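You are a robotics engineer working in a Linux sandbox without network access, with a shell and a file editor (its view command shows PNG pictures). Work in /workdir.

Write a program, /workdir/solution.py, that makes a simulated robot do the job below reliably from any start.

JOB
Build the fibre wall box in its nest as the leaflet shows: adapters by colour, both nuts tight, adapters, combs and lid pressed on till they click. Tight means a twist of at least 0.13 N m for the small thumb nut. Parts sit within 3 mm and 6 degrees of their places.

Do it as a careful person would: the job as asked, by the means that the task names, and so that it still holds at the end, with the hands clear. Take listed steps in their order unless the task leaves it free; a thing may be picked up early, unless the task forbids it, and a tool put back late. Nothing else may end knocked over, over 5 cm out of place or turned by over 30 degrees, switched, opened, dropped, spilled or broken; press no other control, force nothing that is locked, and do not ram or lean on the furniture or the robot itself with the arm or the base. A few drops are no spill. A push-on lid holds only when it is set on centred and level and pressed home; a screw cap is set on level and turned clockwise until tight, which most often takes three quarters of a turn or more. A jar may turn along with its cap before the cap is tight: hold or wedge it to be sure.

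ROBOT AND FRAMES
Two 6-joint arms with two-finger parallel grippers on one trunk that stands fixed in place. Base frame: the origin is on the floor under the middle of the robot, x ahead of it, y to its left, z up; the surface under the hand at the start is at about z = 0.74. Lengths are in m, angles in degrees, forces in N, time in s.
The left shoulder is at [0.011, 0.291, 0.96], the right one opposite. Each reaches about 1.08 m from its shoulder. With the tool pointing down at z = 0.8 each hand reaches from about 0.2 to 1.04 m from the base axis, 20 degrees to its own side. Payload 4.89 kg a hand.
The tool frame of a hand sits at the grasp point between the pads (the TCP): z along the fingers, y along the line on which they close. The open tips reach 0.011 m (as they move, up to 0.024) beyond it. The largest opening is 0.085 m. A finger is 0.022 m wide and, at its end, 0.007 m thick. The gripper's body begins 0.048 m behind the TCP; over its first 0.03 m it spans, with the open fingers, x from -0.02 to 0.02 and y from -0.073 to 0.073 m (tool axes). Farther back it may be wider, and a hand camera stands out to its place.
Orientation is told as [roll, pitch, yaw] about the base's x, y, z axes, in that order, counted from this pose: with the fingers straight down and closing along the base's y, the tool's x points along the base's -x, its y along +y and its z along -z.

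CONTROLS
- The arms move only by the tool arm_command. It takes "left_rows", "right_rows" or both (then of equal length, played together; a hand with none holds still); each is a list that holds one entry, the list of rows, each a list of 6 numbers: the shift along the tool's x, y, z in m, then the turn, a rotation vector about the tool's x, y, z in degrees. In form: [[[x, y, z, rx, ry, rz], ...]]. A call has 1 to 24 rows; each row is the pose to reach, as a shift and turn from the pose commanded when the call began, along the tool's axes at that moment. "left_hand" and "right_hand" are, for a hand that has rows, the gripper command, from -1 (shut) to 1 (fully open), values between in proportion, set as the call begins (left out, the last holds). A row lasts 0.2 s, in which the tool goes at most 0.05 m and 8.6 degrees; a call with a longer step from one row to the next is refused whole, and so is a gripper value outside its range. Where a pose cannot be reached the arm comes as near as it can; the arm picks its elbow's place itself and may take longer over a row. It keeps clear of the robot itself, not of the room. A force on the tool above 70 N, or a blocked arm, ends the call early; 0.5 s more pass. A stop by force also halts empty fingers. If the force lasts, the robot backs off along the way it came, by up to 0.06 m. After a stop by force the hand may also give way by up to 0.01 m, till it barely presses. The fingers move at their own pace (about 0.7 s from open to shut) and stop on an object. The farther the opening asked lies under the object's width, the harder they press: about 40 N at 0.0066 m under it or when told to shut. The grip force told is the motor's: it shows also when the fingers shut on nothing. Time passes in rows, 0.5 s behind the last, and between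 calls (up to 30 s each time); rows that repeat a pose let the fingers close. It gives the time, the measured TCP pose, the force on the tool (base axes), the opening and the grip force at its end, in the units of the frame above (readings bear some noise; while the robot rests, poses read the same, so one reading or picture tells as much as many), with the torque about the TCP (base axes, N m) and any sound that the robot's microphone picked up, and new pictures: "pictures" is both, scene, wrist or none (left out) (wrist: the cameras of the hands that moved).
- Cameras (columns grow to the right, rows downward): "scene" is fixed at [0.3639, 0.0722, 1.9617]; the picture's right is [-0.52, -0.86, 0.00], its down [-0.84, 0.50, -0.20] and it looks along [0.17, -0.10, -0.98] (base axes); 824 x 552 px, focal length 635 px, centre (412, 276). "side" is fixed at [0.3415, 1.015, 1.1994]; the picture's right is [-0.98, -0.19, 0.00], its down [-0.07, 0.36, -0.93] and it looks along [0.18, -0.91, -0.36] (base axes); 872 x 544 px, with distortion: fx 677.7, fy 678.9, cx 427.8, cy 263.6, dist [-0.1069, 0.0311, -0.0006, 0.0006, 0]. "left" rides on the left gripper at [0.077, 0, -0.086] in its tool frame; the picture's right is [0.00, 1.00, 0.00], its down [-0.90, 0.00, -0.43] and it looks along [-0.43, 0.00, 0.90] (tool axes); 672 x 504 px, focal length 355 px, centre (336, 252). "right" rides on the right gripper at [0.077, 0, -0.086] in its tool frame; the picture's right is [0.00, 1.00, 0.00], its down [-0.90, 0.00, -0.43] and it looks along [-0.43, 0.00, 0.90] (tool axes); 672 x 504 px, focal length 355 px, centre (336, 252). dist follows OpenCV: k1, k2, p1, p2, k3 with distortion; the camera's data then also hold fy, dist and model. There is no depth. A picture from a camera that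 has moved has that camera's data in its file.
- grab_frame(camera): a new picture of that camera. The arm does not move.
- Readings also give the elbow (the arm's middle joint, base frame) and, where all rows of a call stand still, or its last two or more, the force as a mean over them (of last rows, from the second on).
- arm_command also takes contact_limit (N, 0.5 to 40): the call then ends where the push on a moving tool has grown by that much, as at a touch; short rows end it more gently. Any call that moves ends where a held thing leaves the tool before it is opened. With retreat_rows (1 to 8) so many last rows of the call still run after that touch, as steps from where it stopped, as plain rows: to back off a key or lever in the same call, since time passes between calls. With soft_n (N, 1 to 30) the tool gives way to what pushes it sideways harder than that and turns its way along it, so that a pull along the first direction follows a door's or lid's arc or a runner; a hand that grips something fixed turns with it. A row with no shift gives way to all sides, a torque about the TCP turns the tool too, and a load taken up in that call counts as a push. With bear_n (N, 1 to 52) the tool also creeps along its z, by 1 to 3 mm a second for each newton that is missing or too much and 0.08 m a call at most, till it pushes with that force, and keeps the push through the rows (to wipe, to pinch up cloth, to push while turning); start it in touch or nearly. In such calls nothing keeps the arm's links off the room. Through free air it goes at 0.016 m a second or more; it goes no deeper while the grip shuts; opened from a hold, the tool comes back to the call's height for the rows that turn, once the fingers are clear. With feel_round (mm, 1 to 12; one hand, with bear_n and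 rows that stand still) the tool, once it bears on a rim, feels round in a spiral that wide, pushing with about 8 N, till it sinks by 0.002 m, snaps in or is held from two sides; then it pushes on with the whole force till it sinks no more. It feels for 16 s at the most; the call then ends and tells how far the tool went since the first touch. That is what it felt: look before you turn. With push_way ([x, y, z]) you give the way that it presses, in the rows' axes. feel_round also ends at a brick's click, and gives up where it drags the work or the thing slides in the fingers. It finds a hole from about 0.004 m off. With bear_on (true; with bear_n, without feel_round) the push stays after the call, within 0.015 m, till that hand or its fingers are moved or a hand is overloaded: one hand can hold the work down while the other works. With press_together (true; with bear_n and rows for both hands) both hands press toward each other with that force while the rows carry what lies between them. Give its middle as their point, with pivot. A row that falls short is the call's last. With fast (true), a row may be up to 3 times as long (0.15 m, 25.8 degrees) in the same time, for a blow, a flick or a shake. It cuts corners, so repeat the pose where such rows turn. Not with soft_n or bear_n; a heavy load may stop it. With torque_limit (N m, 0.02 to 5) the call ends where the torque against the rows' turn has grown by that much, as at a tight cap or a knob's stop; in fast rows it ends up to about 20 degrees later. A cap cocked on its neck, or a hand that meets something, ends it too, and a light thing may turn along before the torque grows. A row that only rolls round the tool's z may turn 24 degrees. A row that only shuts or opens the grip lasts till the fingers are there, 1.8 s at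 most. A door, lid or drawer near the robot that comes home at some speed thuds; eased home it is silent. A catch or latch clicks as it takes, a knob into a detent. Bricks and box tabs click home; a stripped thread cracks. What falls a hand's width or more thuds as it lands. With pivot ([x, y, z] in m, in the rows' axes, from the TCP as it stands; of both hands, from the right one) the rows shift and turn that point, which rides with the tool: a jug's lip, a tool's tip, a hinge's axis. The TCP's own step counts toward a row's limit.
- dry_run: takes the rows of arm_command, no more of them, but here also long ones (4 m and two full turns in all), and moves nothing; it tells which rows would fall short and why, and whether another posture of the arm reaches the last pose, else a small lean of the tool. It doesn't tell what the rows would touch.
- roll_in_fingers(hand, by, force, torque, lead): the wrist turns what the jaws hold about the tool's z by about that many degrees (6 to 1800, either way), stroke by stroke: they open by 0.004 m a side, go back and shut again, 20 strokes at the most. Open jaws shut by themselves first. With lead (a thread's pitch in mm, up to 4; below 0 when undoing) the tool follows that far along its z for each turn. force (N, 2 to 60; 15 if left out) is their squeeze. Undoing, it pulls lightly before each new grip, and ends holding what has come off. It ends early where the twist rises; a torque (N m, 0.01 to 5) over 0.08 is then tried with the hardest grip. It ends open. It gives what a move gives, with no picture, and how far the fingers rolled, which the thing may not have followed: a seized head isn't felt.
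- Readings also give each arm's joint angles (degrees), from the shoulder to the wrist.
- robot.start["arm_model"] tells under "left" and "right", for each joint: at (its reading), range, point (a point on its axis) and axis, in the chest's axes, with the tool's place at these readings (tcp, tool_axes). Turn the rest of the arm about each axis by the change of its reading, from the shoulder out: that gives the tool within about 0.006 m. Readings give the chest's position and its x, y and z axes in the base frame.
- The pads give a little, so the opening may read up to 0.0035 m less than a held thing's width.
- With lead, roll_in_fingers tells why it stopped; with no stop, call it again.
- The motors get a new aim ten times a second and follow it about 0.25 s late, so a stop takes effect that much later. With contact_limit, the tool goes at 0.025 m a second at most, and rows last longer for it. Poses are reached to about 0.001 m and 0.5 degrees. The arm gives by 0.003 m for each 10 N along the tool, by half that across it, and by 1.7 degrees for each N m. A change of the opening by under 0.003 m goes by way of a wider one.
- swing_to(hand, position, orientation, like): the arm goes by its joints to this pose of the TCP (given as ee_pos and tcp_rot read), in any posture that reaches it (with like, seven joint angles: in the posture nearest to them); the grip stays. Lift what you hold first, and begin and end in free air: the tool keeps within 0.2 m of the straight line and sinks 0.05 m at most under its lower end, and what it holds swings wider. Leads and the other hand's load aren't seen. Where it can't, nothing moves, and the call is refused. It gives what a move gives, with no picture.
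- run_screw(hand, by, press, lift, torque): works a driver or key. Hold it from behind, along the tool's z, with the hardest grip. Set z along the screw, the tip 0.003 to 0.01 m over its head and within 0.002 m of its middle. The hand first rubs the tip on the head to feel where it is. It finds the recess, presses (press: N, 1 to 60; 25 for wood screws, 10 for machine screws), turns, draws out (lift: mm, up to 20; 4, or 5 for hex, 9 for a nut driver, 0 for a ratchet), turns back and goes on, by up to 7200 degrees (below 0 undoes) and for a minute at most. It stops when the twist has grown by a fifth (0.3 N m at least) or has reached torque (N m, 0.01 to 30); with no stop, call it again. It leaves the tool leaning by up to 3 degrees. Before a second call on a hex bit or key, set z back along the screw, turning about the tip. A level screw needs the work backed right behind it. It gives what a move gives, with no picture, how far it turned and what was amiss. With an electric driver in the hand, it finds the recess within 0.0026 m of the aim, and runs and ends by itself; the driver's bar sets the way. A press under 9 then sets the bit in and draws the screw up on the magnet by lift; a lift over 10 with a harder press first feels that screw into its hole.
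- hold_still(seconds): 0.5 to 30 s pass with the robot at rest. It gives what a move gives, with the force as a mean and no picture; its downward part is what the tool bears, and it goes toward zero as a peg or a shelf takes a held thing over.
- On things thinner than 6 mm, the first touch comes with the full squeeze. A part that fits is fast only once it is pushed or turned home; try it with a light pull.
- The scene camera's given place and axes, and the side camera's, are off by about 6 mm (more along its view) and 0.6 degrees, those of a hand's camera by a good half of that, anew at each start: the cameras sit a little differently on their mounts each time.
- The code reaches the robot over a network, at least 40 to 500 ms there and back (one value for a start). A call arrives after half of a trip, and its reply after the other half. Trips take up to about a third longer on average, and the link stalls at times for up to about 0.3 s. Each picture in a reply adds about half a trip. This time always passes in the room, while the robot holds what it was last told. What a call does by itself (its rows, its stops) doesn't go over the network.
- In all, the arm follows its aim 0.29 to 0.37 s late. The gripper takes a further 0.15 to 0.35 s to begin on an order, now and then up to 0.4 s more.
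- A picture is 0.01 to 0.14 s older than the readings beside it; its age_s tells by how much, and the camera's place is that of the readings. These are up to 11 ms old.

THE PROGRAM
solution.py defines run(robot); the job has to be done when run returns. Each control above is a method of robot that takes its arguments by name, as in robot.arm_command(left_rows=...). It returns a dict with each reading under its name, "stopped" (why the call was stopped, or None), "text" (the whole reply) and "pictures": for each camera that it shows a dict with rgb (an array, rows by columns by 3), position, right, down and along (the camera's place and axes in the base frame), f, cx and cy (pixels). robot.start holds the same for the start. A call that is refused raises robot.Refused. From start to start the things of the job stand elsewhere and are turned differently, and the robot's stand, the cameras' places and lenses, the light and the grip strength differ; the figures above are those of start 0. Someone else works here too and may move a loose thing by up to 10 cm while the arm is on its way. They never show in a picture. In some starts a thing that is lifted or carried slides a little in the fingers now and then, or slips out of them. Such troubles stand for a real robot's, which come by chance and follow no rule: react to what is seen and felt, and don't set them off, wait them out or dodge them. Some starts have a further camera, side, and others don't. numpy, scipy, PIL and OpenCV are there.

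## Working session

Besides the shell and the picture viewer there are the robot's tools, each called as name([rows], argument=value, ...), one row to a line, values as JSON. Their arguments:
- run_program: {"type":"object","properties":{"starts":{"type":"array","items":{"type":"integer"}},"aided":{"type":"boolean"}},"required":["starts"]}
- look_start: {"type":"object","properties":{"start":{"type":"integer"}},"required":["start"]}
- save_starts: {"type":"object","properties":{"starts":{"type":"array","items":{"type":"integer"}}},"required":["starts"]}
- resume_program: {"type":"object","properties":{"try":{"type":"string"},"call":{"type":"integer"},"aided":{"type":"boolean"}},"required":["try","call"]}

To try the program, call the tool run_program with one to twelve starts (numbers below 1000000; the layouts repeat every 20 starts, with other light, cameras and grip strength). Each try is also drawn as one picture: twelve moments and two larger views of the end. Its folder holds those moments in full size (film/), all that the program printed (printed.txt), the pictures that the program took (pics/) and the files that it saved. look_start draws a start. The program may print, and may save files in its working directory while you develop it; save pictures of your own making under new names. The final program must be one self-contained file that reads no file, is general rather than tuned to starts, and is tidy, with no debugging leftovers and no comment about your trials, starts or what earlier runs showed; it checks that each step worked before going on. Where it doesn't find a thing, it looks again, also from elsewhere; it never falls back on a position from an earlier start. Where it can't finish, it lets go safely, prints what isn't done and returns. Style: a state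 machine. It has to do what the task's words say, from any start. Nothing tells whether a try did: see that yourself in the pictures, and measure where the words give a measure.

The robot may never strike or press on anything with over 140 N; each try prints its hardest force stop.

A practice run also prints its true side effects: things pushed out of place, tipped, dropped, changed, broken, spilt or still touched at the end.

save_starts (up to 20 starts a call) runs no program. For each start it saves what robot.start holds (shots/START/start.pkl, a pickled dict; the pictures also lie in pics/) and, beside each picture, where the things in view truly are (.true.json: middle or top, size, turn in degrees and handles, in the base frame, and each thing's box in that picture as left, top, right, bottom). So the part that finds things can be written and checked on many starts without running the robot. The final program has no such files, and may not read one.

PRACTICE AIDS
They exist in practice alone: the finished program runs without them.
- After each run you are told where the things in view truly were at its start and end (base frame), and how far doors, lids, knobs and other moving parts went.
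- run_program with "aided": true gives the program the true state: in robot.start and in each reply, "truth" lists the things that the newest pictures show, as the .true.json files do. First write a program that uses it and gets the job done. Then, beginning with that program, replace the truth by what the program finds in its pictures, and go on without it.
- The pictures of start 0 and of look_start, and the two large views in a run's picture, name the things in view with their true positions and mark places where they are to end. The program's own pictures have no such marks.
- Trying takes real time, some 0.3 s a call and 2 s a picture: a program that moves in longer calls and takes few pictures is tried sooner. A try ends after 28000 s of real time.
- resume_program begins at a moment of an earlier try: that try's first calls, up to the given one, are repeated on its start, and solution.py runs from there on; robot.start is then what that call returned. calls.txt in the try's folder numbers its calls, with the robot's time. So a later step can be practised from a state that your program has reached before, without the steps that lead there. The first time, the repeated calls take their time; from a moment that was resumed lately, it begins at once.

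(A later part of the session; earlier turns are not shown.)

```bash
cd /workdir; cat src/a_geom.py src/b_model.py
```

```text
from dataclasses import dataclass
from enum import Enum, auto
from functools import cache
from operator import itemgetter

import cv2
import numpy as np
from scipy import ndimage
from scipy.spatial.transform import Rotation


# ---------------------------------------------------------------- geometry

def turn(degrees):
    """Rotation matrix of a rotation vector given in degrees."""
    return Rotation.from_rotvec(np.asarray(degrees, float), degrees=True).as_matrix()


def wrap(angle, period=360.0):
    return (angle + period / 2) % period - period / 2


def grown(mask, radius):
    disc = cv2.getStructuringElement(cv2.MORPH_ELLIPSE, (2 * radius + 1,) * 2)
    return cv2.dilate(mask.astype(np.uint8), disc) > 0


class Pose:
    """A rigid placement: position in mm and a rotation matrix."""

    def __init__(self, p=(0, 0, 0), r=None):
        self.p = np.array(p, float)
        self.r = np.eye(3) if r is None else np.array(r, float)

    @staticmethod
    def flat(x, y, z, yaw=0.0):
        return Pose((x, y, z), turn((0, 0, yaw)))

    def __matmul__(self, other):
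        return Pose(self.p + self.r @ other.p, self.r @ other.r)

    def __call__(self, points):
        return np.asarray(points, float) @ self.r.T + self.p

    def inv(self):
        return Pose(-self.r.T @ self.p, self.r.T)

    def shifted(self, dx=0.0, dy=0.0, dz=0.0):
        return Pose(self.p + (dx, dy, dz), self.r)

    def nudged(self, step):
        """Shifted by step[:3] and turned about its own origin by step[3:], in parent axes."""
        return Pose(self.p + step[:3], turn(step[3:]) @ self.r)

    def angle_to(self, other):
        return float(np.degrees(Rotation.from_matrix(self.r.T @ other.r).magnitude()))

    @property
    def yaw(self):
        """Heading of the y axis, counted from the parent's y axis."""
        return float(np.degrees(np.arctan2(-self.r[0, 1], self.r[1, 1])))

    @property
    def tilt(self):
        return float(np.degrees(np.arccos(min(1.0, abs(self.r[2, 2])))))


def block(x, y, size_x, size_y, z0, z1):
    return (x - size_x / 2, y - size_y / 2, z0, x + size_x / 2, y + size_y / 2, z1)


def frame(x, y, size_x, size_y, wall, z0, z1):
    """Four walls with the given outer size."""
    return ([block(x + s * (size_x - wall) / 2, y, wall, size_y, z0, z1) for s in (-1, 1)]
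            + [block(x, y + s * (size_y - wall) / 2, size_x, wall, z0, z1) for s in (-1, 1)])


class Shape:
    """A solid of axis-parallel blocks and upright cylinders (x, y, radius, z0, z1).

    Rings (x, y, radius, z) and lines (start, end) are further edges on its surface.
    """

    def __init__(self, blocks=(), cylinders=(), rings=(), lines=(), spacing=1.5):
        self.blocks = np.array(blocks, float).reshape(-1, 6)
        self.cylinders = np.array(cylinders, float).reshape(-1, 5)
        self.spacing = spacing
        points, tangents = [np.zeros((0, 3))], [np.zeros((0, 3))]

        def add_line(start, end):
            length = np.linalg.norm(end - start)
            count = int(length / max(spacing, np.sqrt(length * spacing / 25)))
            if count:
                share = (np.arange(count) + 0.75) / (count + 0.5)
                points.append(start + share[:, None] * (end - start))
                tangents.append(np.tile((end - start) / length, (count, 1)))

        def add_ring(x, y, radius, z):
            a = np.linspace(0, 2 * np.pi, max(16, int(2 * np.pi * radius / spacing)), endpoint=False)
            points.append(np.stack([x + radius * np.cos(a), y + radius * np.sin(a), 0 * a + z], 1))
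            tangents.append(np.stack([-np.sin(a), np.cos(a), 0 * a], 1))

        for b in self.blocks:
            for axis in range(3):
                for pick in ((0, 0), (0, 3), (3, 0), (3, 3)):
                    start = b[:3].copy()
                    for other, side in zip(((axis + 1) % 3, (axis + 2) % 3), pick):
                        start[other] = b[other + side]
                    end = start.copy()
                    end[axis] = b[axis + 3]
                    add_line(start, end)
        for x, y, radius, z0, z1 in self.cylinders:
            add_ring(x, y, radius, z0)
            add_ring(x, y, radius, z1)
        p, t = np.vstack(points), np.vstack(tangents)
        u = np.cross(t, np.where(abs(t[:, 2:]) > 0.5, [1.0, 0, 0], [0, 0, 1.0]))
        v = np.cross(t, u)
        filled = sum(self.contains(p + 0.1 * (a * u + b * v)).astype(int)
                     for a in (-1, 1) for b in (-1, 1))
        points, tangents = [p[filled == 1]], [t[filled == 1]]
        for ring in rings:
            add_ring(*ring)
        for start, end in lines:
            add_line(np.array(start, float), np.array(end, float))
        self.points, self.tangents = np.vstack(points), np.vstack(tangents)
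        self.hulls = self.convex_pieces()
        corners = np.vstack(self.hulls)
        self.low, self.high = corners.min(0), corners.max(0)

    def convex_pieces(self):
        """Corner points of each convex piece."""
        pieces = [np.array([[b[i], b[j], b[k]] for i in (0, 3) for j in (1, 4) for k in (2, 5)])
                  for b in self.blocks]
        a = np.linspace(0, 2 * np.pi, 24, endpoint=False)
        for x, y, radius, z0, z1 in self.cylinders:
            pieces.append(np.vstack([np.stack([x + radius * np.cos(a), y + radius * np.sin(a),
                                               0 * a + z], 1) for z in (z0, z1)]))
        return pieces

    def contains(self, p):
        q, c = p[:, None], self.cylinders
        in_block = ((q > self.blocks[:, :3]) & (q < self.blocks[:, 3:])).all(2).any(1)
        in_cylinder = ((np.hypot(q[..., 0] - c[:, 0], q[..., 1] - c[:, 1]) < c[:, 2])
                       & (q[..., 2] > c[:, 3]) & (q[..., 2] < c[:, 4])).any(1)
        return in_block | in_cylinder

    def hides(self, p, eye, grow=-0.05):
        """Which of the points p lie behind this solid, seen from eye."""
        d = p - eye
        d[abs(d) < 1e-9] = 1e-9
        hidden = np.zeros(len(p), bool)
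        for b in self.blocks:
            t0, t1 = (b[:3] - grow - eye) / d, (b[3:] + grow - eye) / d
            enter, leave = np.minimum(t0, t1).max(1), np.maximum(t0, t1).min(1)
            hidden |= (enter < leave) & (enter < 1) & (leave > 0)
        for x, y, radius, z0, z1 in self.cylinders:
            e = eye[:2] - (x, y)
            a, b = (d[:, :2] ** 2).sum(1), d[:, :2] @ e
            root = np.sqrt(np.maximum(b * b - a * (e @ e - (radius + grow) ** 2), 0))
            t0, t1 = (z0 - grow - eye[2]) / d[:, 2], (z1 + grow - eye[2]) / d[:, 2]
            enter = np.maximum((-b - root) / a, np.minimum(t0, t1))
            leave = np.minimum((-b + root) / a, np.maximum(t0, t1))
            hidden |= (enter < leave) & (enter < 1) & (leave > 0)
        return hidden

    def edges(self, eye):
        """Points and directions of the edges that can be seen from eye."""
        points, tangents = [self.points], [self.tangents]
        for x, y, radius, z0, z1 in self.cylinders:
            z = np.arange(z0 + 1, z1 - 0.9, self.spacing)
            away = eye[:2] - (x, y)
            spread = np.arccos(min(1.0, radius / max(np.hypot(*away), 1e-6)))
            for a in np.arctan2(away[1], away[0]) + np.array([-spread, spread]):
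                points.append(np.stack([0 * z + x + radius * np.cos(a),
                                        0 * z + y + radius * np.sin(a), z], 1))
                tangents.append(np.tile([0.0, 0, 1], (len(z), 1)))
        p, t = np.vstack(points), np.vstack(tangents)
        seen = ~self.hides(p, eye)
        return p[seen], t[seen]


# ---------------------------------------------------------------- the hand and its pictures

DOWN = np.diag([-1.0, 1.0, -1.0])
OPENINGS = (0.0, 9.0, 17.0, 29.4, 42.3, 55.2, 68.6, 85.2)
GRIP_COMMANDS = (-1.0, -0.8, -0.6, -0.3, 0.0, 0.3, 0.6, 1.0)
TIP_REACH = (24.0, 24.2, 24.2, 23.6, 22.0, 19.9, 16.7, 10.8)


def tip_reach(opening):
    """How far the finger tips stand beyond the TCP at this opening."""
    return float(np.interp(opening, OPENINGS, TIP_REACH))


def hand_shape(opening):
    """What of the gripper stands in its own camera's view, in the tool frame."""
    tip, half = tip_reach(opening), opening / 2
    blocks = [block(0, 0, 36, 76, -80, -49)]
    for s in (-1, 1):
        blocks += [block(0, s * (half + 3.75), 22, 7.5, tip - 38, tip),
                   block(0, s * (half + 7), 15, 12, tip - 42, tip - 12),
                   block(0, s * (half + 6), 22, 17, tip - 55, tip - 38)]
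        for share in np.linspace(0, 1, 5):
            blocks += [block(0, s * np.interp(share, (0, 1), (half + 17, 44 + 0.4 * half)), 25, 14,
                             -70, np.interp(share, (0, 1), (tip - 39, -38))),
                       block(0, s * np.interp(share, (0, 1), (half + 6, 13)), 36, 13,
                             -70, np.interp(share, (0, 1), (tip - 48, -55)))]
    return Shape(blocks, spacing=1000)


class View:
    """A picture with its camera. A hand's picture also knows the tool and its mount error."""

    def __init__(self, picture, mount_error=None, opening=0.0, tool=None):
        self.rgb = np.ascontiguousarray(picture["rgb"])
        self.image = cv2.GaussianBlur(self.rgb.astype(np.float32), (0, 0), 0.6)
        axes = np.stack([picture["right"], picture["down"], picture["along"]], 1)
        self.told = Pose(np.asarray(picture["position"]) * 1000, Rotation.from_matrix(axes).as_matrix())
        self.focal = np.array([picture["f"], picture.get("fy", picture["f"])], float)
        self.centre = np.array([picture["cx"], picture["cy"]], float) - 0.5
        self.dist = np.array(picture["dist"], float) if "dist" in picture else None
        self.mount_error = mount_error
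        self.opening = opening
        self.hand = None if mount_error is None else hand_shape(opening)
        self.tool = tool

    @property
    def camera(self):
        return self.told if self.mount_error is None else self.told @ Pose().nudged(self.mount_error)

    def project(self, points):
        c = self.camera.inv()(points)
        xy = c[..., :2] / np.maximum(c[..., 2:], 1.0)
        if self.dist is not None:
            r2 = np.minimum((xy ** 2).sum(-1, keepdims=True), 1.5)
            xy = xy * (1 + self.dist[0] * r2 + self.dist[1] * r2 ** 2)
        return xy * self.focal + self.centre

    def on_plane(self, pixels, z):
        """The points at height z that these pixels show."""
        xy = seen = (np.asarray(pixels, float) - self.centre) / self.focal
        if self.dist is not None:
            for _ in range(5):
                r2 = (xy ** 2).sum(-1, keepdims=True)
                xy = seen / (1 + self.dist[0] * r2 + self.dist[1] * r2 ** 2)
        camera = self.camera
        ray = np.concatenate([xy, np.ones_like(xy[..., :1])], -1) @ camera.r.T
        return camera.p + ray * ((z - camera.p[2]) / np.minimum(ray[..., 2:], -1e-3))

    def shows(self, points, margin=4):
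        """Which points are inside the picture and not behind the hand."""
        uv = self.project(points)
        size = np.array(self.rgb.shape[1::-1])
        inside = ((uv > margin) & (uv < size - 1 - margin)).all(1)
        if self.hand is not None:
            to_tool = self.tool.inv()
            inside &= ~self.hand.hides(to_tool(points), to_tool(self.camera.p), grow=0.9)
        return inside

    def cover(self, shape, pose):
        """Mask of the pixels that the shape covers."""
        mask = np.zeros(self.rgb.shape[:2], np.uint8)
        for hull in shape.hulls:
            corners = np.clip(self.project(pose(hull)), -20000, 20000)
            cv2.fillConvexPoly(mask, cv2.convexHull(np.int32(np.round(corners * 8))), 1, shift=3)
        return mask > 0

    def clear(self):
        """Mask of the pixels that the hand leaves free."""
        return ~grown(self.cover(self.hand, self.tool), 4)

    def colours(self, pixels):
        uv = np.asarray(pixels, np.float32)
        flat = uv.reshape(len(uv), -1, 2)
        found = cv2.remap(self.image, flat[..., 0], flat[..., 1], cv2.INTER_LINEAR,
                          borderMode=cv2.BORDER_REPLICATE)
        return found.reshape(uv.shape[:-1] + (3,))

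    def outline(self, shape, pose, others=()):
        """The shape's edges in sight: points in its own frame, pixels and pixel normals."""
        eye = self.camera.p
        p, t = shape.edges(pose.inv()(eye))
        world = pose(p)
        keep = self.shows(world)
        for other, place in others:
            back = place.inv()
            keep &= ~other.hides(back(world), back(eye), grow=0.3)
        uv = self.project(world)
        along = self.project(pose(p + t)) - uv
        length = np.linalg.norm(along, axis=1)
        keep &= length > 0.35 * self.focal[0] / np.linalg.norm(world - eye, axis=1)
        along = along[keep] / length[keep, None]
        return p[keep], uv[keep], along[:, ::-1] * (1, -1)

    def find_edges(self, uv, normals, reach):
        """Offset to the nearest strong edge along each normal, and that edge's contrast."""
        steps = np.arange(-reach - 1, reach + 1.01, 0.5)
        across = normals[:, ::-1] * (1, -1)
        pixels = uv[:, None] + steps[:, None] * normals[:, None]
        profile = sum(self.colours(pixels + s * across[:, None]) for s in (-1, 0, 1)) / 3
        slope = np.linalg.norm(profile[:, 2:] - profile[:, :-2], axis=2)
        before, here, after = slope[:, :-2], slope[:, 1:-1], slope[:, 2:]
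        at = steps[2:-2]
        merit = np.where((here >= before) & (here > after), np.sqrt(here), 0)
        merit = merit * np.exp(-0.8 * (at / reach) ** 2)
        rows, best = np.arange(len(uv)), merit.argmax(1)
        a, b, c = before[rows, best], here[rows, best], after[rows, best]
        offset = at[best] + 0.25 * np.clip((a - c) / np.minimum(a - 2 * b + c, -1e-6), -1, 1)
        level = profile[rows, best + 2].mean(1)
        return offset, np.where(merit[rows, best] > 0, b / (level + 40), 0)


# ---------------------------------------------------------------- the box and its parts

NOMINAL_BENCH_Z = 740.0
THREAD_PITCH = 0.8
CORNERS = [(sx, sy) for sx in (-1, 1) for sy in (-1, 1)]
NEST_MARKS = np.array([(85.9 * sx, 110.9 * sy, 14.0) for sx, sy in CORNERS])


def box_shape():
    """The nest with the empty box: origin on the bench, slots towards -x, studs towards +y."""
    blocks = [block(0, 0, 205.7, 255.7, 0, 5.6), block(0, 0, 169.9, 219.8, 5.6, 10),
              block(83.45, 0, 3, 210, 10, 23.3), block(-50, -48, 15.8, 96, 10, 15.8)]
    blocks += [block(0, s * 108.4, 160, 3, 10, 23.3) for s in (-1, 1)]
    blocks += [block(-83.45, (a + b) / 2, 3, b - a, 10, 23.3)
               for a, b in ((-105, 34), (50, 68), (84, 105))]
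    for sx, sy in CORNERS:
        blocks += [block(sx * 91.1, sy * 108.05, 11.5, 27.5, 5.6, 15.6),
                   block(sx * 83.1, sy * 116.05, 27.5, 11.5, 5.6, 15.6)]
    cylinders = []
    for y in (-72, 72):
        cylinders += [(36, y, 5, 10, 24.7), (36, y, 3, 10, 45)]
    for y in (30, 88):
        cylinders += [(-50, y, 5.9, 10, 16), (-50, y, 2.5, 10, 33.6)]
    return Shape(blocks, cylinders)


BOX = box_shape()
BOX_FITTINGS = Shape([block(sx * 77, sy * 101.5, 10, 10, 10, 33) for sx, sy in CORNERS]
                     + [block(-50, -24 * i, 11, 10, 16, 25) for i in range(5)]
                     + frame(36, 0, 24.6, 84.6, 1.5, 10, 13.3),
                     [(36, y, 3, 45, 50) for y in (-72, 72)])



@dataclass(frozen=True, eq=False)
class Kind:
    """A sort of part. Its origin is under its middle, and it is gripped along its own y axis."""
    name: str
    shape: Shape
    paint: str
    tip_height: float
    round: bool = False
    knob: float = 0.0
    flange: float = 0.0

    @property
    def size(self):
        return self.shape.high - self.shape.low

    @property
    def viewing_height(self):
        """From how far above its grip the hand's camera has it well in view."""
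        return max(50.0, 0.5 * self.size.max())

    @property
    def free_axes(self):
        """The shifts and turns in which it can be seen to move on a level surface."""
        return np.eye(6)[[0, 1] if self.round else [0, 1, 5]]

    def may_cover(self, area, cut_off):
        """Whether a patch of this area can hold such a part. Small parts must be in full view."""
        own = self.size[0] * self.size[1]
        return (0.35 * own < area < 6 * own and not cut_off) if own < 1000 else 0.55 * own < area < 4 * own


ADAPTER_SHAPE = Shape([block(0, 0, 12.4, 27.4, 0, 9.3), block(0, 0, 21.9, 2.9, 0, 9.3)], spacing=0.8)
GROMMET = Kind("grommet", Shape([block(0, s * 4.4, 22, 4.15, 0, 14) for s in (-1, 1)]
                                + [block(0, 0, 15, 10, 0, 14)], spacing=0.8), "grey", 3.0)
BLUE_ADAPTER = Kind("blue adapter", ADAPTER_SHAPE, "blue", 1.5, flange=3.0)
GREEN_ADAPTER = Kind("green adapter", ADAPTER_SHAPE, "green", 1.5, flange=3.0)
BAR = Kind("clamp bar", Shape([block(0, 0, 73.8, 15.6, 0, 7.9)],
                              rings=[(s * 29, 0, 3.3, 7.9) for s in (-1, 1)]), "grey", 1.5)
NUT = Kind("thumb nut", Shape(cylinders=[(0, 0, 8.75, 1.8, 10.8), (0, 0, 7, 0, 12)],
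                              rings=[(0, 0, 3.2, 12)], spacing=0.8), "yellow", 3.5, True)
SPLITTER = Kind("splitter", Shape([block(0, 0, 79.6, 19.7, 0, 13)]), "grey", 5.0)
SPOOL = Kind("spool", Shape(cylinders=[(0, 0, 21.95, 0, 1.8), (0, 0, 21.95, 12, 13.7),
                                       (0, 0, 18, 0, 13.7)], rings=[(0, 0, 5.4, 13.7)]),
             "yellow", 1.2, True)
CASSETTE = Kind("cassette", Shape([block(0, 0, 170.2, 56, 0, 2.6)] + frame(0, 0, 170.2, 56, 1.9, 0, 8.7),
                                  rings=[(s * 72, 0, 3.5, 2.6) for s in (-1, 1)]), "grey", 1.5)
COMB = Kind("comb", Shape([block(0, 0, 29.8, 23.7, 0, 6.8)]
                          + [block(4.66 * i, 0, 1.85, 23.7, 0, 10.8) for i in range(-3, 4)],
                          spacing=1.2), "orange", 3.5)
COVER = Kind("cassette cover", Shape([block(0, 0, 170.2, 55.8, 0, 8.6)],
                                     rings=[(s * 72, 0, 3.5, 8.6) for s in (-1, 1)]), "grey", 1.5)
LID = Kind("lid", Shape([block(0, 0, 169.7, 220, 0, 30.1)], [(0, 0, 13.9, 30, 47)]), "grey", 32.0,
           knob=27.8)
KINDS = (GROMMET, BLUE_ADAPTER, GREEN_ADAPTER, BAR, NUT, SPLITTER, SPOOL, CASSETTE, COMB, COVER, LID)


@dataclass(eq=False)
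class Part:
    kind: Kind
    pose: Pose
    seen_from: float = 0.0

    def covers(self, other):
        """Whether the other part's middle lies on this one's ground."""
        return bool((abs(self.pose.inv()(other.pose.p)[:2]) < self.kind.size[:2] / 2 + 2).all())


@dataclass(frozen=True)
class Step:
    """One part of the leaflet and its seat in the box.

    Its guides begin at entry above the seat, and from standoff on it must be pressed or screwed.
    """
    name: str
    kind: Kind
    seat: Pose
    entry: float
    standoff: float = 0.0
    click_force: float = 0.0


STEPS = (
    [Step(f"grommet {i + 1}", GROMMET, Pose.flat(-83.5, y, 10, 90), 14) for i, y in enumerate((42, 76))]
    + [Step(f"{kind.name} {i % 2 + 1}", kind, Pose.flat(-50, -12 - 24 * i, 16, 90), 10, 1.5, 24)
       for i, kind in enumerate((BLUE_ADAPTER, BLUE_ADAPTER, GREEN_ADAPTER, GREEN_ADAPTER))]
    + [Step("clamp bar", BAR, Pose.flat(-50, 59, 16, 90), 19)]
    + [Step(f"thumb nut {i + 1}", NUT, Pose.flat(-50, y, 24, 0), 11, 5) for i, y in enumerate((30, 88))]
    + [Step("splitter", SPLITTER, Pose.flat(36, 0, 10.2, 90), 7)]
    + [Step(f"spool {i + 1}", SPOOL, Pose.flat(36, y, 10, 90), 40) for i, y in enumerate((72, -72))]
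    + [Step("cassette", CASSETTE, Pose.flat(36, 0, 25.2, 90), 25)]
    + [Step(f"comb {i + 1}", COMB, Pose.flat(36, y, 28.2, 0), 6, 1.0, 24) for i, y in enumerate((28, -28))]
    + [Step("cassette cover", COVER, Pose.flat(36, 0, 34.1, 90), 16),
       Step("lid", LID, Pose.flat(0, 0, 23.8, 0), 28, 2.0, 50)])
```

```bash
cd /workdir; cat src/c_vision.py src/c2_find.py
```

```text
# ---------------------------------------------------------------- seeing

FLAT_AXES = np.eye(6)[[0, 1, 5]]
MOUNT_SPREAD = np.array([4, 4, 6, 0.5, 0.5, 0.5])


def pixel_jacobian(view, pose, points, axes, with_mount):
    """Pixel motion of the points for each free axis of the pose and of the camera's mount."""
    h = 0.02
    world = pose(points)
    base = view.project(world)
    columns = [view.project(pose.nudged(h * axis)(points)) - base for axis in axes]
    for i in range(6 if with_mount else 0):
        view.mount_error[i] += h
        columns.append(view.project(world) - base)
        view.mount_error[i] -= h
    return np.stack(columns, -1) / h


def robust_step(jacobian, misses, weights, scale, stiffness, pull):
    """Least squares that gives little weight to misses much larger than scale."""
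    step = np.zeros(jacobian.shape[1])
    for _ in range(5):
        w = weights / (1 + ((misses - jacobian @ step) / scale) ** 2)
        step = np.linalg.solve(jacobian.T @ (jacobian * w[:, None]) + np.diag(stiffness),
                               jacobian.T @ (w * misses) + stiffness * pull)
    return step


def fit_edges(views, shape, pose, axes, reaches, others=(), with_mount=False):
    """Moves the pose along the axes until the shape's edges lie on the pictures' edges.

    Returns the pose and the share of the edge points that have a picture's edge under them.
    """
    support = 0.0
    for reach in reaches:
        jacobian, misses, contrast = [], [], []
        for view in views:
            points, uv, normals = view.outline(shape, pose, others)
            if len(points) >= 8:
                found = view.find_edges(uv, normals, reach)
                motion = pixel_jacobian(view, pose, points, axes, with_mount)
                jacobian.append(np.einsum("nck,nc->nk", motion, normals))
                misses.append(found[0])
                contrast.append(found[1])
        if not jacobian:
            return pose, 0.0
        jacobian, misses, contrast = map(np.concatenate, (jacobian, misses, contrast))
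        count = jacobian.shape[1]
        step = robust_step(jacobian, misses, np.clip((contrast - 0.025) / 0.1, 0, 1),
                           max(reach / 3, 0.6), np.full(count, 0.2), np.zeros(count))
        pose = pose.nudged(step[:len(axes)] @ axes)
        if with_mount:
            views[0].mount_error += step[len(axes):]
        support = float(np.mean((contrast > 0.05) & (abs(misses - jacobian @ step) < 1.0)))
    return pose, support


def orange_spots(view, z):
    """Middle pixel and bench position of each orange patch of a nest corner's size."""
    red, green, blue = np.moveaxis(view.image + 4, 2, 0)
    mask = ((red > 1.3 * green) & (red > 1.7 * blue) & (red > 40)).astype(np.uint8)
    mask = cv2.morphologyEx(mask, cv2.MORPH_CLOSE, np.ones((3, 3)))
    _, _, stats, middles = cv2.connectedComponentsWithStats(mask)
    spots = []
    for area, middle in zip(stats[1:, 4], middles[1:]):
        here, right, below = view.on_plane(middle + np.array([(0, 0), (1, 0), (0, 1)]), z)
        if 150 < area * np.linalg.norm(np.cross(right - here, below - here)) < 1400:
            spots.append((middle, here))
    return spots


def find_nest(views):
    """Rough pose of the nest from its orange corners, or None. Its slots may be on either side."""
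    z = NOMINAL_BENCH_Z
    spots = np.array([at for view in views for _, at in orange_spots(view, z + 14)]).reshape(-1, 3)
    best, best_cost = None, 42.0
    for a in spots:
        for b in spots:
            d = b - a
            if abs(np.hypot(d[0], d[1]) - 2 * np.hypot(*NEST_MARKS[0, :2])) > 20:
                continue
            for mark in NEST_MARKS[2:]:
                yaw = np.degrees(np.arctan2(d[1], d[0]) - np.arctan2(mark[1], mark[0]))
                pose = Pose.flat(*(a + b)[:2] / 2, z, wrap(yaw, 180))
                gaps = np.linalg.norm(pose(NEST_MARKS)[:, None] - spots, axis=2).min(1)
                cost = np.minimum(gaps, 25).sum()
                if cost < best_cost:
                    best, best_cost = pose, cost
    return best


def calibrate(views, box):
    """Fits one hand camera's mount error together with the box's pose. Returns pose, support."""
    mount_error = views[0].mount_error
    spots = [orange_spots(view, box.p[2] + 14) for view in views]
    margin = np.array([(dx, dy, 0) for dx in (-15, 15) for dy in (-15, 15)])
    for _ in range(4):
        jacobian, misses = [np.zeros((0, 9))], [np.zeros(0)]
        for view, seen in zip(views, spots):
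            for mark in NEST_MARKS:
                near = [uv for uv, at in seen if np.linalg.norm(at - box(mark)) < 25]
                if len(near) == 1 and view.shows(box(mark + margin)).all():
                    jacobian.append(pixel_jacobian(view, box, mark[None], FLAT_AXES, True)[0])
                    misses.append(near[0] - view.project(box(mark)))
        misses = np.concatenate(misses)
        step = robust_step(np.vstack(jacobian), misses, np.ones(len(misses)), 8.0,
                           np.r_[[0.01] * 3, 6 / MOUNT_SPREAD ** 2], np.r_[[0] * 3, -mount_error])
        box = box.nudged(step[:3] @ FLAT_AXES)
        mount_error += step[3:]
    ways = [fit_edges(views, BOX, way, FLAT_AXES, (3,), [(BOX_FITTINGS, way)])[1]
            for way in (box, box @ Pose.flat(0, 0, 0, 180))]
    box = box @ Pose.flat(0, 0, 0, 180 * int(np.argmax(ways)))
    box, _ = fit_edges(views, BOX, box, FLAT_AXES, (7, 5, 4, 3), [(BOX_FITTINGS, box)], True)
    return fit_edges(views, BOX, box, np.eye(6)[[0, 1, 2, 5]], (3, 2, 2, 1.5, 1.5, 1.5),
                     [(BOX_FITTINGS, box)], True)


# ---------------------------------------------------------------- finding the parts

def tones(view):
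    """Log brightness, log blue over red and log blue over green of every pixel."""
    log = np.log(view.image + 6)
    return np.stack([log.mean(2), log[..., 2] - log[..., 0], log[..., 2] - log[..., 1]], -1)


def bench_tone(views):
    """The bench's blue as this camera renders it."""
    pixels = np.vstack([tones(view)[view.clear()][::7] for view in views])
    tone = np.median(pixels[(pixels[:, 1] > 0.38) & (pixels[:, 2] > 0.12)], 0)
    return np.median(pixels[(abs(pixels[:, 1:] - tone[1:]) < (0.15, 0.08)).all(1)], 0)


def paints(relative):
    """Masks of the colours that occur, from tones relative to the bench's."""
    light, over_red, over_green = np.moveaxis(relative, -1, 0)
    redness = over_green - over_red
    warm = (over_red < -0.8) | ((over_green < -0.45) & (redness > 0.2))
    green = (over_green < -0.3) & (redness < -0.1)
    blue = (over_green > 0.13) & (over_red > 0.05)
    grey = ~warm & ~green & ((over_red + 1.5 * over_green < -0.4) | (light < -0.9))
    return {"bench": ~(warm | green | blue | grey), "blue": blue, "green": green, "grey": grey,
            "yellow": warm & (redness < 0.66), "orange": warm & (redness > 0.6)}


class Chart:
    """A picture laid out on a level plane, one cell to the mm, rows along x."""

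    def __init__(self, view, tone, z):
        self.view, self.z, self.eye = view, z, view.camera.p
        radius = 1.6 * (self.eye[2] - z)
        ground = view.on_plane(np.argwhere(view.clear()[::8, ::8])[:, ::-1] * 8, z)[:, :2]
        ground = ground[np.linalg.norm(ground - self.eye[:2], axis=1) < radius]
        self.corner = np.floor(ground.min(0)) - 10
        x, y = np.indices(np.int32(np.ptp(ground, axis=0) + 20)) + self.corner[:, None, None]
        uv = view.project(np.stack([x, y, 0 * x + z], -1)).astype(np.float32)
        relative = cv2.remap(tones(view) - np.float32(tone), uv, None, cv2.INTER_LINEAR)
        self.seen = cv2.remap(np.uint8(view.clear()), uv, None, cv2.INTER_NEAREST) > 0
        self.seen &= np.hypot(x - self.eye[0], y - self.eye[1]) < radius
        self.light = relative[..., 0]
        self.paints = paints(relative)
        self.taken = np.zeros_like(self.seen)

    def shadow(self, shape, pose, corner=None, size=None, cell=1):
        """The cells that the shape covers, on the whole chart or on a patch of it."""
        corner = self.corner if corner is None else corner
        mask = np.zeros(size or self.seen.shape, np.uint8)
        for hull in shape.hulls:
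            ray = pose(hull) - self.eye
            flat = self.eye + ray * (self.z - self.eye[2]) / np.minimum(ray[:, 2:], -10)
            cells = (flat[:, 1::-1] - corner[::-1]) / cell
            cv2.fillConvexPoly(mask, cv2.convexHull(np.int32(np.round(cells * 8))), 1, shift=3)
        return mask > 0

    def take(self, shape, pose):
        self.taken |= grown(self.shadow(shape, pose), 2)

    def lacks(self, part):
        """Whether bare bench shows where this part's top should be."""
        shape, raised = part.kind.shape, part.pose.shifted(dz=0.6 * part.kind.size[2])
        place = ~grown(~(self.shadow(shape, part.pose) & self.shadow(shape, raised)), 3)
        bare = np.sum(place & self.seen & self.paints["bench"])
        return bare > min(max(0.3 * place.sum(), 10), 900)

    def match(self, kind, cells):
        """The best place for this kind around some cells of its paint: score and pose."""
        cell = int(np.clip(kind.size[1] / 25, 1, 4))
        half = int((0.6 * np.hypot(*kind.size[:2]) + 1.3 * kind.size[2] + 8) / cell)
        margin = half * cell
        low, high = cells.min(0) - margin, cells.max(0) + margin + 1
        middle = self.corner + np.round(cells.mean(0))
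        rows, columns = np.ix_(*[np.arange(a, b, cell) for a, b in zip(low, high)])
        inside_chart = (rows >= 0) & (rows < len(self.seen)) & (columns >= 0) & (columns < len(self.seen.T))
        window = (rows % len(self.seen), columns % len(self.seen.T))
        known = np.float32(inside_chart & self.seen[window] & ~self.taken[window])
        painted, bare = [known * (2 * np.float32(self.paints[paint][window]) - 1)
                         for paint in (kind.paint, "bench")]
        bare += 0.7 * (inside_chart & self.taken[window])

        def best_at(yaw):
            body = self.shadow(kind.shape, Pose.flat(*middle, self.z, yaw), middle - margin,
                               (2 * half + 1,) * 2, cell)
            core, ring = ~grown(~body, 1), grown(body, 4) & ~grown(body, 2 if cell == 1 else 1)
            score = sum(cv2.matchTemplate(signed, np.float32(weights), cv2.TM_CCORR) for signed, weights in
                        ((painted, 0.35 * core / core.sum() + 0.15 * body / body.sum()),
                         (bare, 0.5 * ring / ring.sum())))
            at = np.array(np.unravel_index(score.argmax(), score.shape))
            return float(score.max()), Pose.flat(*(self.corner + low + margin + at * cell), self.z, yaw)

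        if kind.round:
            return best_at(0)
        best = max(map(best_at, range(0, 180, 15)), key=itemgetter(0))
        for step in (7, 3.5, 1.5) if best[0] > 0.35 else ():
            best = max(best, best_at(best[1].yaw - step), best_at(best[1].yaw + step), key=itemgetter(0))
        return best

    def shade_fits(self, kind, pose):
        """Tells the grey parts of like size apart by their brightness."""
        light = self.light[self.shadow(kind.shape, pose) & self.seen]
        if kind in (CASSETTE, COVER):
            return (np.percentile(light, 40) > 0.2) == (kind is CASSETTE)
        if kind in (SPLITTER, BAR):
            label, ends = [np.median(self.view.colours(self.view.project(pose(
                [(s * x, y, kind.size[2]) for s in (-1, 1) for x in places for y in (-4, 0, 4)]))))
                for places in ((4, 10, 16, 21), (33, 35))]
            return (label > 1.5 * ends and np.percentile(light, 25) < 0) == (kind is SPLITTER)
        return kind is not GROMMET or np.median(light) < -0.1

    def find_parts(self):
        """The parts that lie on the chart's plane outside the taken cells."""
        parts = []
        by_the_edge = grown(~self.seen, 4)
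        for paint in ("grey", "yellow", "orange", "blue", "green"):
            mask = self.paints[paint] & self.seen & ~self.taken
            _, labels, stats, _ = cv2.connectedComponentsWithStats(np.uint8(~grown(~grown(mask, 1), 2)))
            for label in 1 + np.argsort(-stats[1:, 4]):
                left, top, width, height, _ = stats[label]
                cells = np.argwhere(labels[top:top + height, left:left + width] == label) + (top, left)
                cut_off = by_the_edge[tuple(cells.T)].any()
                while True:
                    cells = cells[~self.taken[tuple(cells.T)]]
                    found = [(*self.match(kind, cells), kind) for kind in KINDS
                             if kind.paint == paint and kind.may_cover(len(cells), cut_off)]
                    found = [f for f in found if f[0] > 0.68 and self.shade_fits(f[2], f[1])]
                    if not found:
                        break
                    _, pose, kind = max(found, key=itemgetter(0))
                    parts.append(Part(kind, pose, np.linalg.norm(pose.p - self.eye)))
                    self.take(kind.shape, pose)
        return parts


class Leaflet:
    """The leaflet's tent: origin in the middle of its front foot, leaning back along x."""

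    def __init__(self, pose, width):
        self.pose, self.half_width = pose, width / 2 + 6
        self.hulls = [np.array([(x, s * self.half_width, z) for s in (-1, 1)
                                for x, z in ((-2, 0), (148, 262), (300, 0))])]

    def heights(self, x, y):
        local = self.pose.inv()(np.stack([x, y, 0 * x], -1))
        return np.where(abs(local[..., 1]) < self.half_width, np.clip(1.8 * (local[..., 0] + 3), 0, 270), 0)


class Bench:
    """The bench top as the survey shows it, with the wall on its right and the leaflet on it."""

    CORNER, CELL, CELLS = np.array([150.0, -800.0]), 4, (300, 400)

    def __init__(self, charts, nest):
        x, y = np.indices(self.CELLS) * self.CELL + self.CORNER[:, None, None]
        blue = np.zeros(self.CELLS, bool)
        for chart in charts:
            blue |= ndimage.map_coordinates(chart.paints["bench"] & chart.seen,
                                            [x - chart.corner[0], y - chart.corner[1]], order=0)
        labels, _ = ndimage.label(ndimage.binary_opening(blue))
        top = labels == 1 + np.bincount(labels.ravel())[1:].argmax()
        self.top = ndimage.binary_fill_holes(top)
        beside = top.any(1) & (abs(x[:, 0] - nest.p[0]) < 200)
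        self.wall_y = float(np.median(np.where(top, y, np.inf).min(1)[beside]))
        self.leaflet = self.find_leaflet(y[0], np.where(top, x, 0).max(0), nest)

    def find_leaflet(self, y, end_x, nest):
        """Its foot is the straight line on which the blue ends behind the nest."""
        behind = (end_x > nest.p[0] + 100) & (end_x < nest.p[0] + 330) & (abs(y - nest.p[1]) < 400)
        lines = [(np.sum(behind & (abs(end_x + y * slope - level) < 3)), slope, level)
                 for slope in np.arange(-0.25, 0.25, 0.01) for level in nest.p[0] + np.arange(100, 330, 2)]
        count, slope, level = max(lines)
        if count < 30:
            return None
        foot = level - y * slope
        runs, _ = ndimage.label(~self.holds(np.stack([foot + 12, y], 1)))
        span = y[runs == np.bincount(runs[behind & (abs(end_x - foot) < 3)]).argmax()]
        return Leaflet(Pose.flat(level - span.mean() * slope, span.mean(), nest.p[2],
                                 np.degrees(np.arctan(slope))), np.ptp(span) + self.CELL)

    def holds(self, points):
        """Which of these points are over the bench top."""
        return ndimage.map_coordinates(self.top, ((points[:, :2] - self.CORNER) / self.CELL).T, order=0)
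```

```bash
cd /workdir; cat src/d_arm.py src/e_plan.py
```

```text
# ---------------------------------------------------------------- the arms

ARM_REACH = 806.0
ROLL_LIMIT = 165.0
WALL_GAP = 75.0


class Setback(Exception):
    """Something went wrong that a new look and a new attempt may put right."""


class Impasse(Exception):
    """The job can't go on."""


def tool_pose(position, yaw, lean=(0.0, 0.0)):
    """The tool pointing down at this yaw, then leant by a rotation vector about base x and y."""
    return Pose(position, turn((lean[0], lean[1], 0)) @ turn((0, 0, yaw)) @ DOWN)


def lean_of(tool):
    axis = np.cross((0, 0, -1), tool.r[:, 2])[:2]
    size = np.linalg.norm(axis)
    return axis * np.degrees(np.arcsin(min(size, 1.0))) / max(size, 1e-9)


def poses_of(course):
    """Tool poses of a course: rows of position, yaw and lean."""
    return [tool_pose(c[:3], c[3], c[4:]) for c in course]


def eased(course, stride):
    """The poses of the rows that run along a course, starting and ending gently."""
    steps = np.diff(course, axis=0)
    run = np.r_[0, np.cumsum(np.maximum(np.linalg.norm(steps[:, :3], axis=1) / stride,
                                        np.linalg.norm(steps[:, 3:], axis=1) / 7.8))]
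    count = 1
    while True:
        paces = np.minimum(np.minimum(1 + np.arange(count), count - np.arange(count)) / 3, 1)
        if paces.sum() >= run[-1]:
            break
        count += 1
    marks = np.cumsum(paces) / paces.sum() * run[-1]
    return poses_of(np.stack([np.interp(marks, run, column) for column in np.transpose(course)], 1))


class Arm:
    """One arm with its gripper and camera. Poses are in mm, in the base frame.

    tool is the measured pose. aim is the commanded one; after a stop it is known only roughly,
    and doubt says how roughly. box is the box as this arm's camera saw it.
    """

    def __init__(self, robot, name):
        self.robot, self.name = robot, name
        self.side = 1 if name == "left" else -1
        self.foot = (np.array(robot.start["arm_model"][name]["point"][0])
                     + robot.start["chest position"]) * 1000
        self.rest = tool_pose((440, 430 if self.side > 0 else -330, 1020), 0)
        self.mount_error = np.zeros(6)
        self.box = self.bench_tone = None
        self.clicked = False
        self.read(robot.start)
        self.aim, self.doubt = self.tool, 1.0

    def read(self, reply):
        self.reply = reply
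        angles = reply[self.name + "_tcp_rot"]
        self.tool = Pose(np.array(reply[self.name + "_ee_pos"]) * 1000,
                         Rotation.from_euler("xyz", angles, degrees=True).as_matrix() @ DOWN)
        self.opening = reply[self.name + "_grip_width"] * 1000
        self.force = np.array(reply.get(self.name + "_mean force", reply[self.name + "_wrist_force"]))
        self.twist = reply[self.name + "_torque"][2]
        self.clicked |= "snap" in str(reply.get("heard"))

    def posture(self, tool):
        """Heading of the arm's plane, the forearm's end and the wrist's roll for a tool pose."""
        wrist = tool.p - 242 * tool.r[:, 2] - self.foot
        offset = -134.0 * self.side
        heading = np.arctan2(wrist[1], wrist[0]) - np.arcsin(offset / max(np.hypot(*wrist[:2]), 135))
        across = np.array([-np.sin(heading), np.cos(heading), 0])
        outward = np.cross(tool.r[:, 2], across)
        outward /= np.linalg.norm(outward)
        forearm_end = self.foot + wrist - 100 * outward - offset * across
        back = -tool.r[:, 0]
        roll = np.arctan2(-np.cross(outward, back) @ tool.r[:, 2], outward @ back)
        return np.degrees(heading), forearm_end, np.degrees(roll)

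    def leeway(self, tool, wall_y):
        """By how many mm the pose is within reach and keeps the forearm off the wall."""
        _, forearm_end, roll = self.posture(tool)
        stretch = np.linalg.norm(forearm_end - self.foot)
        return min(stretch - 250, ARM_REACH - stretch, 5 * (ROLL_LIMIT - abs(roll)),
                   forearm_end[1] - wall_y - WALL_GAP, self.side * tool.p[1] + 220)

    def coordinates(self, tool):
        """Position, unwrapped yaw and lean: the coordinates in which the tool moves straight."""
        lean = lean_of(tool)
        yaw = Pose(r=turn((-lean[0], -lean[1], 0)) @ tool.r).yaw
        heading = self.posture(tool)[0]
        return np.r_[tool.p, heading + wrap(yaw - heading), lean]

    def send(self, poses, opening=None, **options):
        """One arm_command through these poses. Returns why it stopped, or None."""
        back = self.aim.inv()
        rows = []
        for pose in poses:
            step = back @ pose
            rows.append([float(v) for v in
                         np.r_[step.p / 1000, Rotation.from_matrix(step.r).as_rotvec(degrees=True)]])
        options[self.name + "_rows"] = [rows]
        if opening is not None:
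            options[self.name + "_hand"] = float(np.interp(opening, OPENINGS, GRIP_COMMANDS))
        self.read(self.robot.arm_command(**options))
        stopped = self.reply["stopped"]
        if not stopped:
            self.aim = poses[-1]
        elif "on the row's line" in stopped:
            self.aim = poses[-1].shifted(dz=self.tool.p[2] - poses[-1].p[2])
        else:
            self.aim, self.doubt = self.tool, 1.0
        return stopped

    def trim_aim(self):
        """Draws the aim towards the measured pose, for a hand at rest in free air."""
        turned = Rotation.from_matrix(self.tool.r @ self.aim.r.T).as_rotvec(degrees=True)
        drift = np.r_[self.tool.p - self.aim.p, turned]
        if np.linalg.norm(drift[:3]) > 3.5 or np.linalg.norm(turned) > 1.5:
            self.doubt = 20.0
        gain = self.doubt / (self.doubt + 1)
        self.aim, self.doubt = self.aim.nudged(gain * drift), gain + 0.03

    def follow(self, poses, opening=None):
        """Goes through free air along these poses."""
        for i in range(0, len(poses), 24):
            stopped = self.send(poses[i:i + 24], opening)
            if stopped:
                raise Setback(stopped)

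    def move(self, target, opening=None, stride=45.0):
        self.follow(eased([self.coordinates(self.aim), self.coordinates(target)], stride), opening)

    def rise(self, height):
        self.move(self.aim.shifted(dz=height))

    def lower(self, z, limit, pace=2.5):
        """Goes straight down to this height, or until it meets something. Returns why it stopped."""
        start = self.aim
        heights = np.linspace(start.p[2], z, int(abs(start.p[2] - z) / pace) + 2)[1:]
        poses = [start.shifted(dz=h - start.p[2]) for h in heights]
        for i in range(0, len(poses), 21):
            part = poses[i:i + 21]
            stopped = self.send(part + part[-1:] * 2, contact_limit=limit)
            if stopped:
                return stopped
        return None

    def grip(self, opening):
        self.send([self.aim], opening)

    def roll(self, axis, height, angle, **options):
        """Turns the upright tool about an axis to this angle from the arm's plane."""
        start = self.coordinates(self.aim)
        yaw = self.posture(self.aim)[0] + angle
        course = np.linspace(start, (*axis, height, yaw, 0, 0), 2 + int(abs(yaw - start[3]) / 23))
        return self.send(poses_of(course[1:]), **options)

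    def tighten(self, twist):
        """Turns the nut between the fingers clockwise. Returns whether this twist was reached."""
        self.read(self.robot.roll_in_fingers(hand=self.name, by=360, force=30, torque=twist,
                                             lead=THREAD_PITCH))
        self.aim, self.doubt = self.tool, 1.0
        return "torque asked for" in str(self.reply["stopped"])

    def look(self, opening=None):
        """A picture from rest."""
        self.send([self.aim], opening, pictures="wrist")
        if np.linalg.norm(self.force) < 3:
            self.trim_aim()
        return View(self.reply["pictures"][self.name], self.mount_error, self.opening, self.tool)


# ---------------------------------------------------------------- what stands where

class Scene:
    """The bench with the box, the parts fitted in it and the loose parts."""

    def __init__(self, box, bench):
        self.box, self.bench = box, bench
        self.loose, self.fitted, self.last_seen = [], [], {}
        x, y = np.indices(np.array(Bench.CELLS) * Bench.CELL) + Bench.CORNER[:, None, None]
        self.surroundings = np.float32(np.where(y < bench.wall_y, 1000, 0))
        if bench.leaflet:
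            self.surroundings += bench.leaflet.heights(x, y)

    def assembly(self, box):
        """Shapes and poses of the box and of what is fitted in it."""
        return [(BOX, box), (BOX_FITTINGS, box)] + [(s.kind.shape, box @ s.seat) for s in self.fitted]

    def update(self, chart):
        """Takes in the loose parts that the chart shows and forgets those that it shows gone."""
        for shape, pose in self.assembly(self.box):
            chart.take(shape, pose)
        if self.bench.leaflet:
            chart.take(self.bench.leaflet, self.bench.leaflet.pose)
        for part in [p for p in self.loose if chart.lacks(p)]:
            self.forget(part)
        for new in chart.find_parts():
            rivals = [p for p in self.loose if p.covers(new) or new.covers(p)]
            if not self.bench.holds(new.pose.p[None])[0] or any(self.outranks(p, new) for p in rivals):
                continue
            self.loose = [p for p in self.loose if p not in rivals] + [new]

    @staticmethod
    def outranks(old, new):
        if old.kind is new.kind:
            return old.seen_from < 0.8 * new.seen_from and np.linalg.norm(old.pose.p - new.pose.p) < 5
        return old.kind.size[0] > 2 * new.kind.size[0] and old.kind.paint == new.kind.paint

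    def forget(self, part):
        self.loose.remove(part)
        self.last_seen[part.kind] = part.pose.p

    def parts(self, kind):
        return [p for p in self.loose if p.kind is kind]


class Relief:
    """The height of everything in the scene over each mm of the bench, widened by a margin."""

    def __init__(self, scene, margin, without=None):
        things = scene.assembly(scene.box) + [(p.kind.shape, p.pose) for p in scene.loose if p is not without]
        self.z = scene.box.p[2]
        heights = np.zeros_like(scene.surroundings)
        for hull in sorted((pose(h) for shape, pose in things for h in shape.hulls), key=lambda h: h[:, 2].max()):
            cells = np.int32(np.round((hull[:, :2] - Bench.CORNER)[:, ::-1] * 8))
            cv2.fillConvexPoly(heights, cv2.convexHull(cells), float(hull[:, 2].max() - self.z), shift=3)
        disc = cv2.getStructuringElement(cv2.MORPH_ELLIPSE, (2 * margin + 1,) * 2)
        self.heights = cv2.dilate(np.maximum(heights, scene.surroundings), disc)

    def depth(self, points, floor=0.0):
        """How deep the deepest of these points lies in something; below zero if all are clear."""
        cells = np.clip(np.int32(np.round(points[:, :2] - Bench.CORNER)), 0, np.array(self.heights.shape) - 1)
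        return float((np.maximum(self.heights[tuple(cells.T)], floor) + self.z - points[:, 2]).max())


@cache
def hand_points(opening, width):
    """Points on the underside of the hand, for fingers that close from opening to width."""
    tip, half = tip_reach(width), opening / 2
    points = [(x, y, -70) for x in (55, 78, 100) for y in (0, 16, 32)]
    points += [(x, y, -42) for x in (-20, 0, 20) for y in (30, 45, 60, 73)]
    points += [(x, y, tip - up) for x in np.linspace(-11, 11, 7) for up in (0, 8, 20)
               for y in np.linspace(width / 2, half + 7.5, 5)]
    points += [(x, half + out, tip - up) for x in (-7.5, 0, 7.5) for out, up in ((11, 6), (15, 14), (22, 36))]
    for radius, z in ((48, -80), (60, -160), (75, -230), (75, -300)):
        points += [(radius * np.cos(a), radius * np.sin(a), z) for a in np.linspace(0, np.pi, 9)]
    return np.vstack([points, np.array(points) * (1, -1, 1)])


@cache
def underside(kind):
    x, y = [np.linspace(-size / 2, size / 2, int(size / 8) + 2) for size in kind.size[:2]]
    return np.array([(a, b, 0) for a in x for b in y])


# ---------------------------------------------------------------- planning

@dataclass(frozen=True)
class Grip:
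    """A way to hold a kind of part. A plain one is good for fitting it; others only for moving it."""
    cost: float
    yaw: float
    offset: float
    lean: float
    lift: float
    width: float
    opening: float
    plain: bool

    def tool_in_part(self, kind):
        axes = turn((0, -self.lean, 0)) @ DOWN
        tips = np.array([self.offset + 0.22 * self.lean, 0,
                         kind.tip_height + self.lift + 11 * abs(np.sin(np.radians(self.lean)))])
        return Pose.flat(0, 0, 0, self.yaw) @ Pose(tips - axes[:, 2] * tip_reach(self.width), axes)


@cache
def grips(kind):
    """All ways to hold this kind, the best first."""
    length, width, height = kind.size
    if kind.round or kind.knob:
        holds = [(0.01 * (yaw % 90), yaw, 0, kind.knob or width, True) for yaw in range(0, 360, 15)]
    else:
        def offsets(size):
            return np.linspace(-1, 1, 9 if size > 60 else 5) * min(0.42 * size, 62)

        holds = [(25 * abs(x) / length, yaw, x, width, x == 0) for yaw in (0, 180) for x in offsets(length)]
        if kind.flange:
            holds += [(9, yaw, x, 12.4, False) for yaw in (90, 270) for x in (-13.5, 13.5)]
        elif length < 80:
            holds += [(3 + length / 10 + 25 * abs(y) / width, yaw, y, length, False)
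                      for yaw in (90, 270) for y in offsets(width)]
    found = []
    for cost, yaw, offset, across, square in holds:
        for lean in (0, -8, 8, -15, 15, -22, 22, -30, 30):
            for lift in (0, 2.5, 5):
                for play, risk in ((14, 0), (9, 1.5), (5, 5), (3, 12)):
                    if height - kind.tip_height - lift > 2 and across + play < OPENINGS[-1] + 4:
                        plain = square and lean == 0 and lift == 0
                        found.append(Grip(cost + 0.35 * abs(lean) + 0.6 * lift ** 2 + risk + 12 * (not plain),
                                          yaw, offset, lean, lift, across, min(across + play, OPENINGS[-1]), plain))
    return sorted(found, key=lambda grip: grip.cost)


@dataclass
class Grasp:
    """A grip on one part by one arm. It is direct if the arm can go on to fit the part."""
    cost: float
    arm: Arm
    part: Part
    grip: Grip
    tool: Pose
    direct: bool


def in_hand(kind, grip):
    """The part's pose in the tool frame. A round part counts as turned with the hand."""
    held = grip.tool_in_part(kind).inv()
    return held @ Pose.flat(0, 0, 0, grip.yaw) if kind.round else held


def seat_pose(scene, arm, step, held):
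    """The tool pose that puts a part, held like this, in its seat. None if out of reach."""
    poses = [arm.box @ step.seat @ Pose.flat(0, 0, 0, yaw) @ held.inv() for yaw in (0, 180)]
    poses = [pose for pose in poses if arm.leeway(pose, scene.bench.wall_y) > 5]
    return min(poses, key=lambda pose: abs(arm.posture(pose)[2]), default=None)


def plan_grasp(scene, arms, step, part, relief):
    """The best grasp of this part, or None. The first of the arms is preferred."""
    best = None
    for grip in grips(part.kind):
        if best and grip.cost > best.cost:
            break
        tool = part.pose @ grip.tool_in_part(part.kind)
        points = tool(hand_points(grip.opening, grip.width))
        if relief.depth(points) > -0.5:
            continue
        crowding = sum(relief.depth(points + (dx, dy, 0)) > -0.5 for dx in (-2, 2) for dy in (-2, 2))
        for order, arm in enumerate(arms):
            leeway = min(arm.leeway(pose, scene.bench.wall_y) for pose in (tool, tool.shifted(dz=80)))
            if leeway < 0:
                continue
            direct = grip.plain and seat_pose(scene, arm, step, in_hand(part.kind, grip)) is not None
            turning = abs(arm.coordinates(tool)[3] - arm.coordinates(arm.aim)[3])
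            cost = (grip.cost + 12 * (grip.plain and not direct) + 3 * min(crowding, 1) + 2 * order
                    + 0.15 * max(0, 20 - leeway) + 0.006 * (turning + abs(arm.posture(tool)[2])))
            if best is None or cost < best.cost:
                best = Grasp(cost, arm, part, grip, tool, direct)
    return best


def plan_spare_place(scene, arms, step, held):
    """A tool pose that lays the held part on free bench, from where it can be fitted directly."""
    arm, kind = arms[0], step.kind
    now = arm.tool @ held
    wide, narrow = Relief(scene, 24), Relief(scene, 1)
    spots = [scene.box((x, y, 0)) for x in range(-280, 81, 20) for y in range(-340, 421, 20)]
    spots.sort(key=lambda spot: np.linalg.norm(spot - now.p))
    for spot in spots:
        for swing in (0, 45, -45, 90, -90):
            place = Pose.flat(*spot, now.yaw + swing)
            ground = place(underside(kind))
            tool = place @ held.inv()
            if (spot[0] > 400 and wide.depth(ground) < 0.1 and arm.leeway(tool, scene.bench.wall_y) > 10
                    and scene.bench.holds(np.vstack([ground + (d, d, 0) for d in (-30, 30)])).all()
                    and any(a.leeway(tool_pose(tool.p, 0), scene.bench.wall_y) > 25 for a in arms)):
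                grasp = plan_grasp(scene, arms, step, Part(kind, place), narrow)
                if grasp and grasp.direct and grasp.cost < 5:
                    return tool
                break
    return None


def plan_route(scene, arm, goal, points, floor):
    """The rows of a way to the goal that keeps these tool points over everything, or None."""
    relief = Relief(scene, 10)
    start, end = arm.coordinates(arm.aim), arm.coordinates(goal)
    back = min(start[0], end[0], scene.box.p[0])
    detours = ([], [(back, start[1], start)], [(back, end[1], end)],
               [(back - 60, start[1], start), (back - 60, end[1], end)])
    best = (np.inf, None)
    for detour in detours:
        corners = [start] + [np.r_[x, y, like[2:]] for x, y, like in detour] + [end]
        course = np.vstack([np.linspace(a, b, 2 + int(max(np.abs(b - a)[[0, 1, 3]]) / 8))
                            for a, b in zip(corners, corners[1:])])
        needed = course[:, 2] + [relief.depth(pose(points), floor) + 10 for pose in poses_of(course)]
        run = np.r_[0, np.cumsum(np.linalg.norm(np.diff(course[:, :2], axis=0), axis=1))]
        hump = np.minimum(np.maximum.accumulate(needed), np.maximum.accumulate(needed[::-1])[::-1])
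        ends = np.maximum(hump[[0, -1]], (start[2], end[2]))
        hump[[0, -1]] = ends
        course[:, 2] = (hump[None] - 0.6 * abs(run[:, None] - run[None])).max(1)
        cost = run[-1] + 4 * course[:, 2].max()
        if cost < best[0] and all(arm.leeway(pose, scene.bench.wall_y) > -8 for pose in poses_of(course)):
            best = (cost, course)
        if best[1] is not None and needed.max() < scene.box.p[2] + 140:
            break
    if best[1] is None:
        return None
    course = best[1]
    legs = [([start, course[0]], 30), (course, 45), ([course[-1], end], 30)]
    return [pose for leg, stride in legs if np.ptp(leg, axis=0).max() > 0.05
            for pose in eased(np.array(leg), stride)] or [goal]
```

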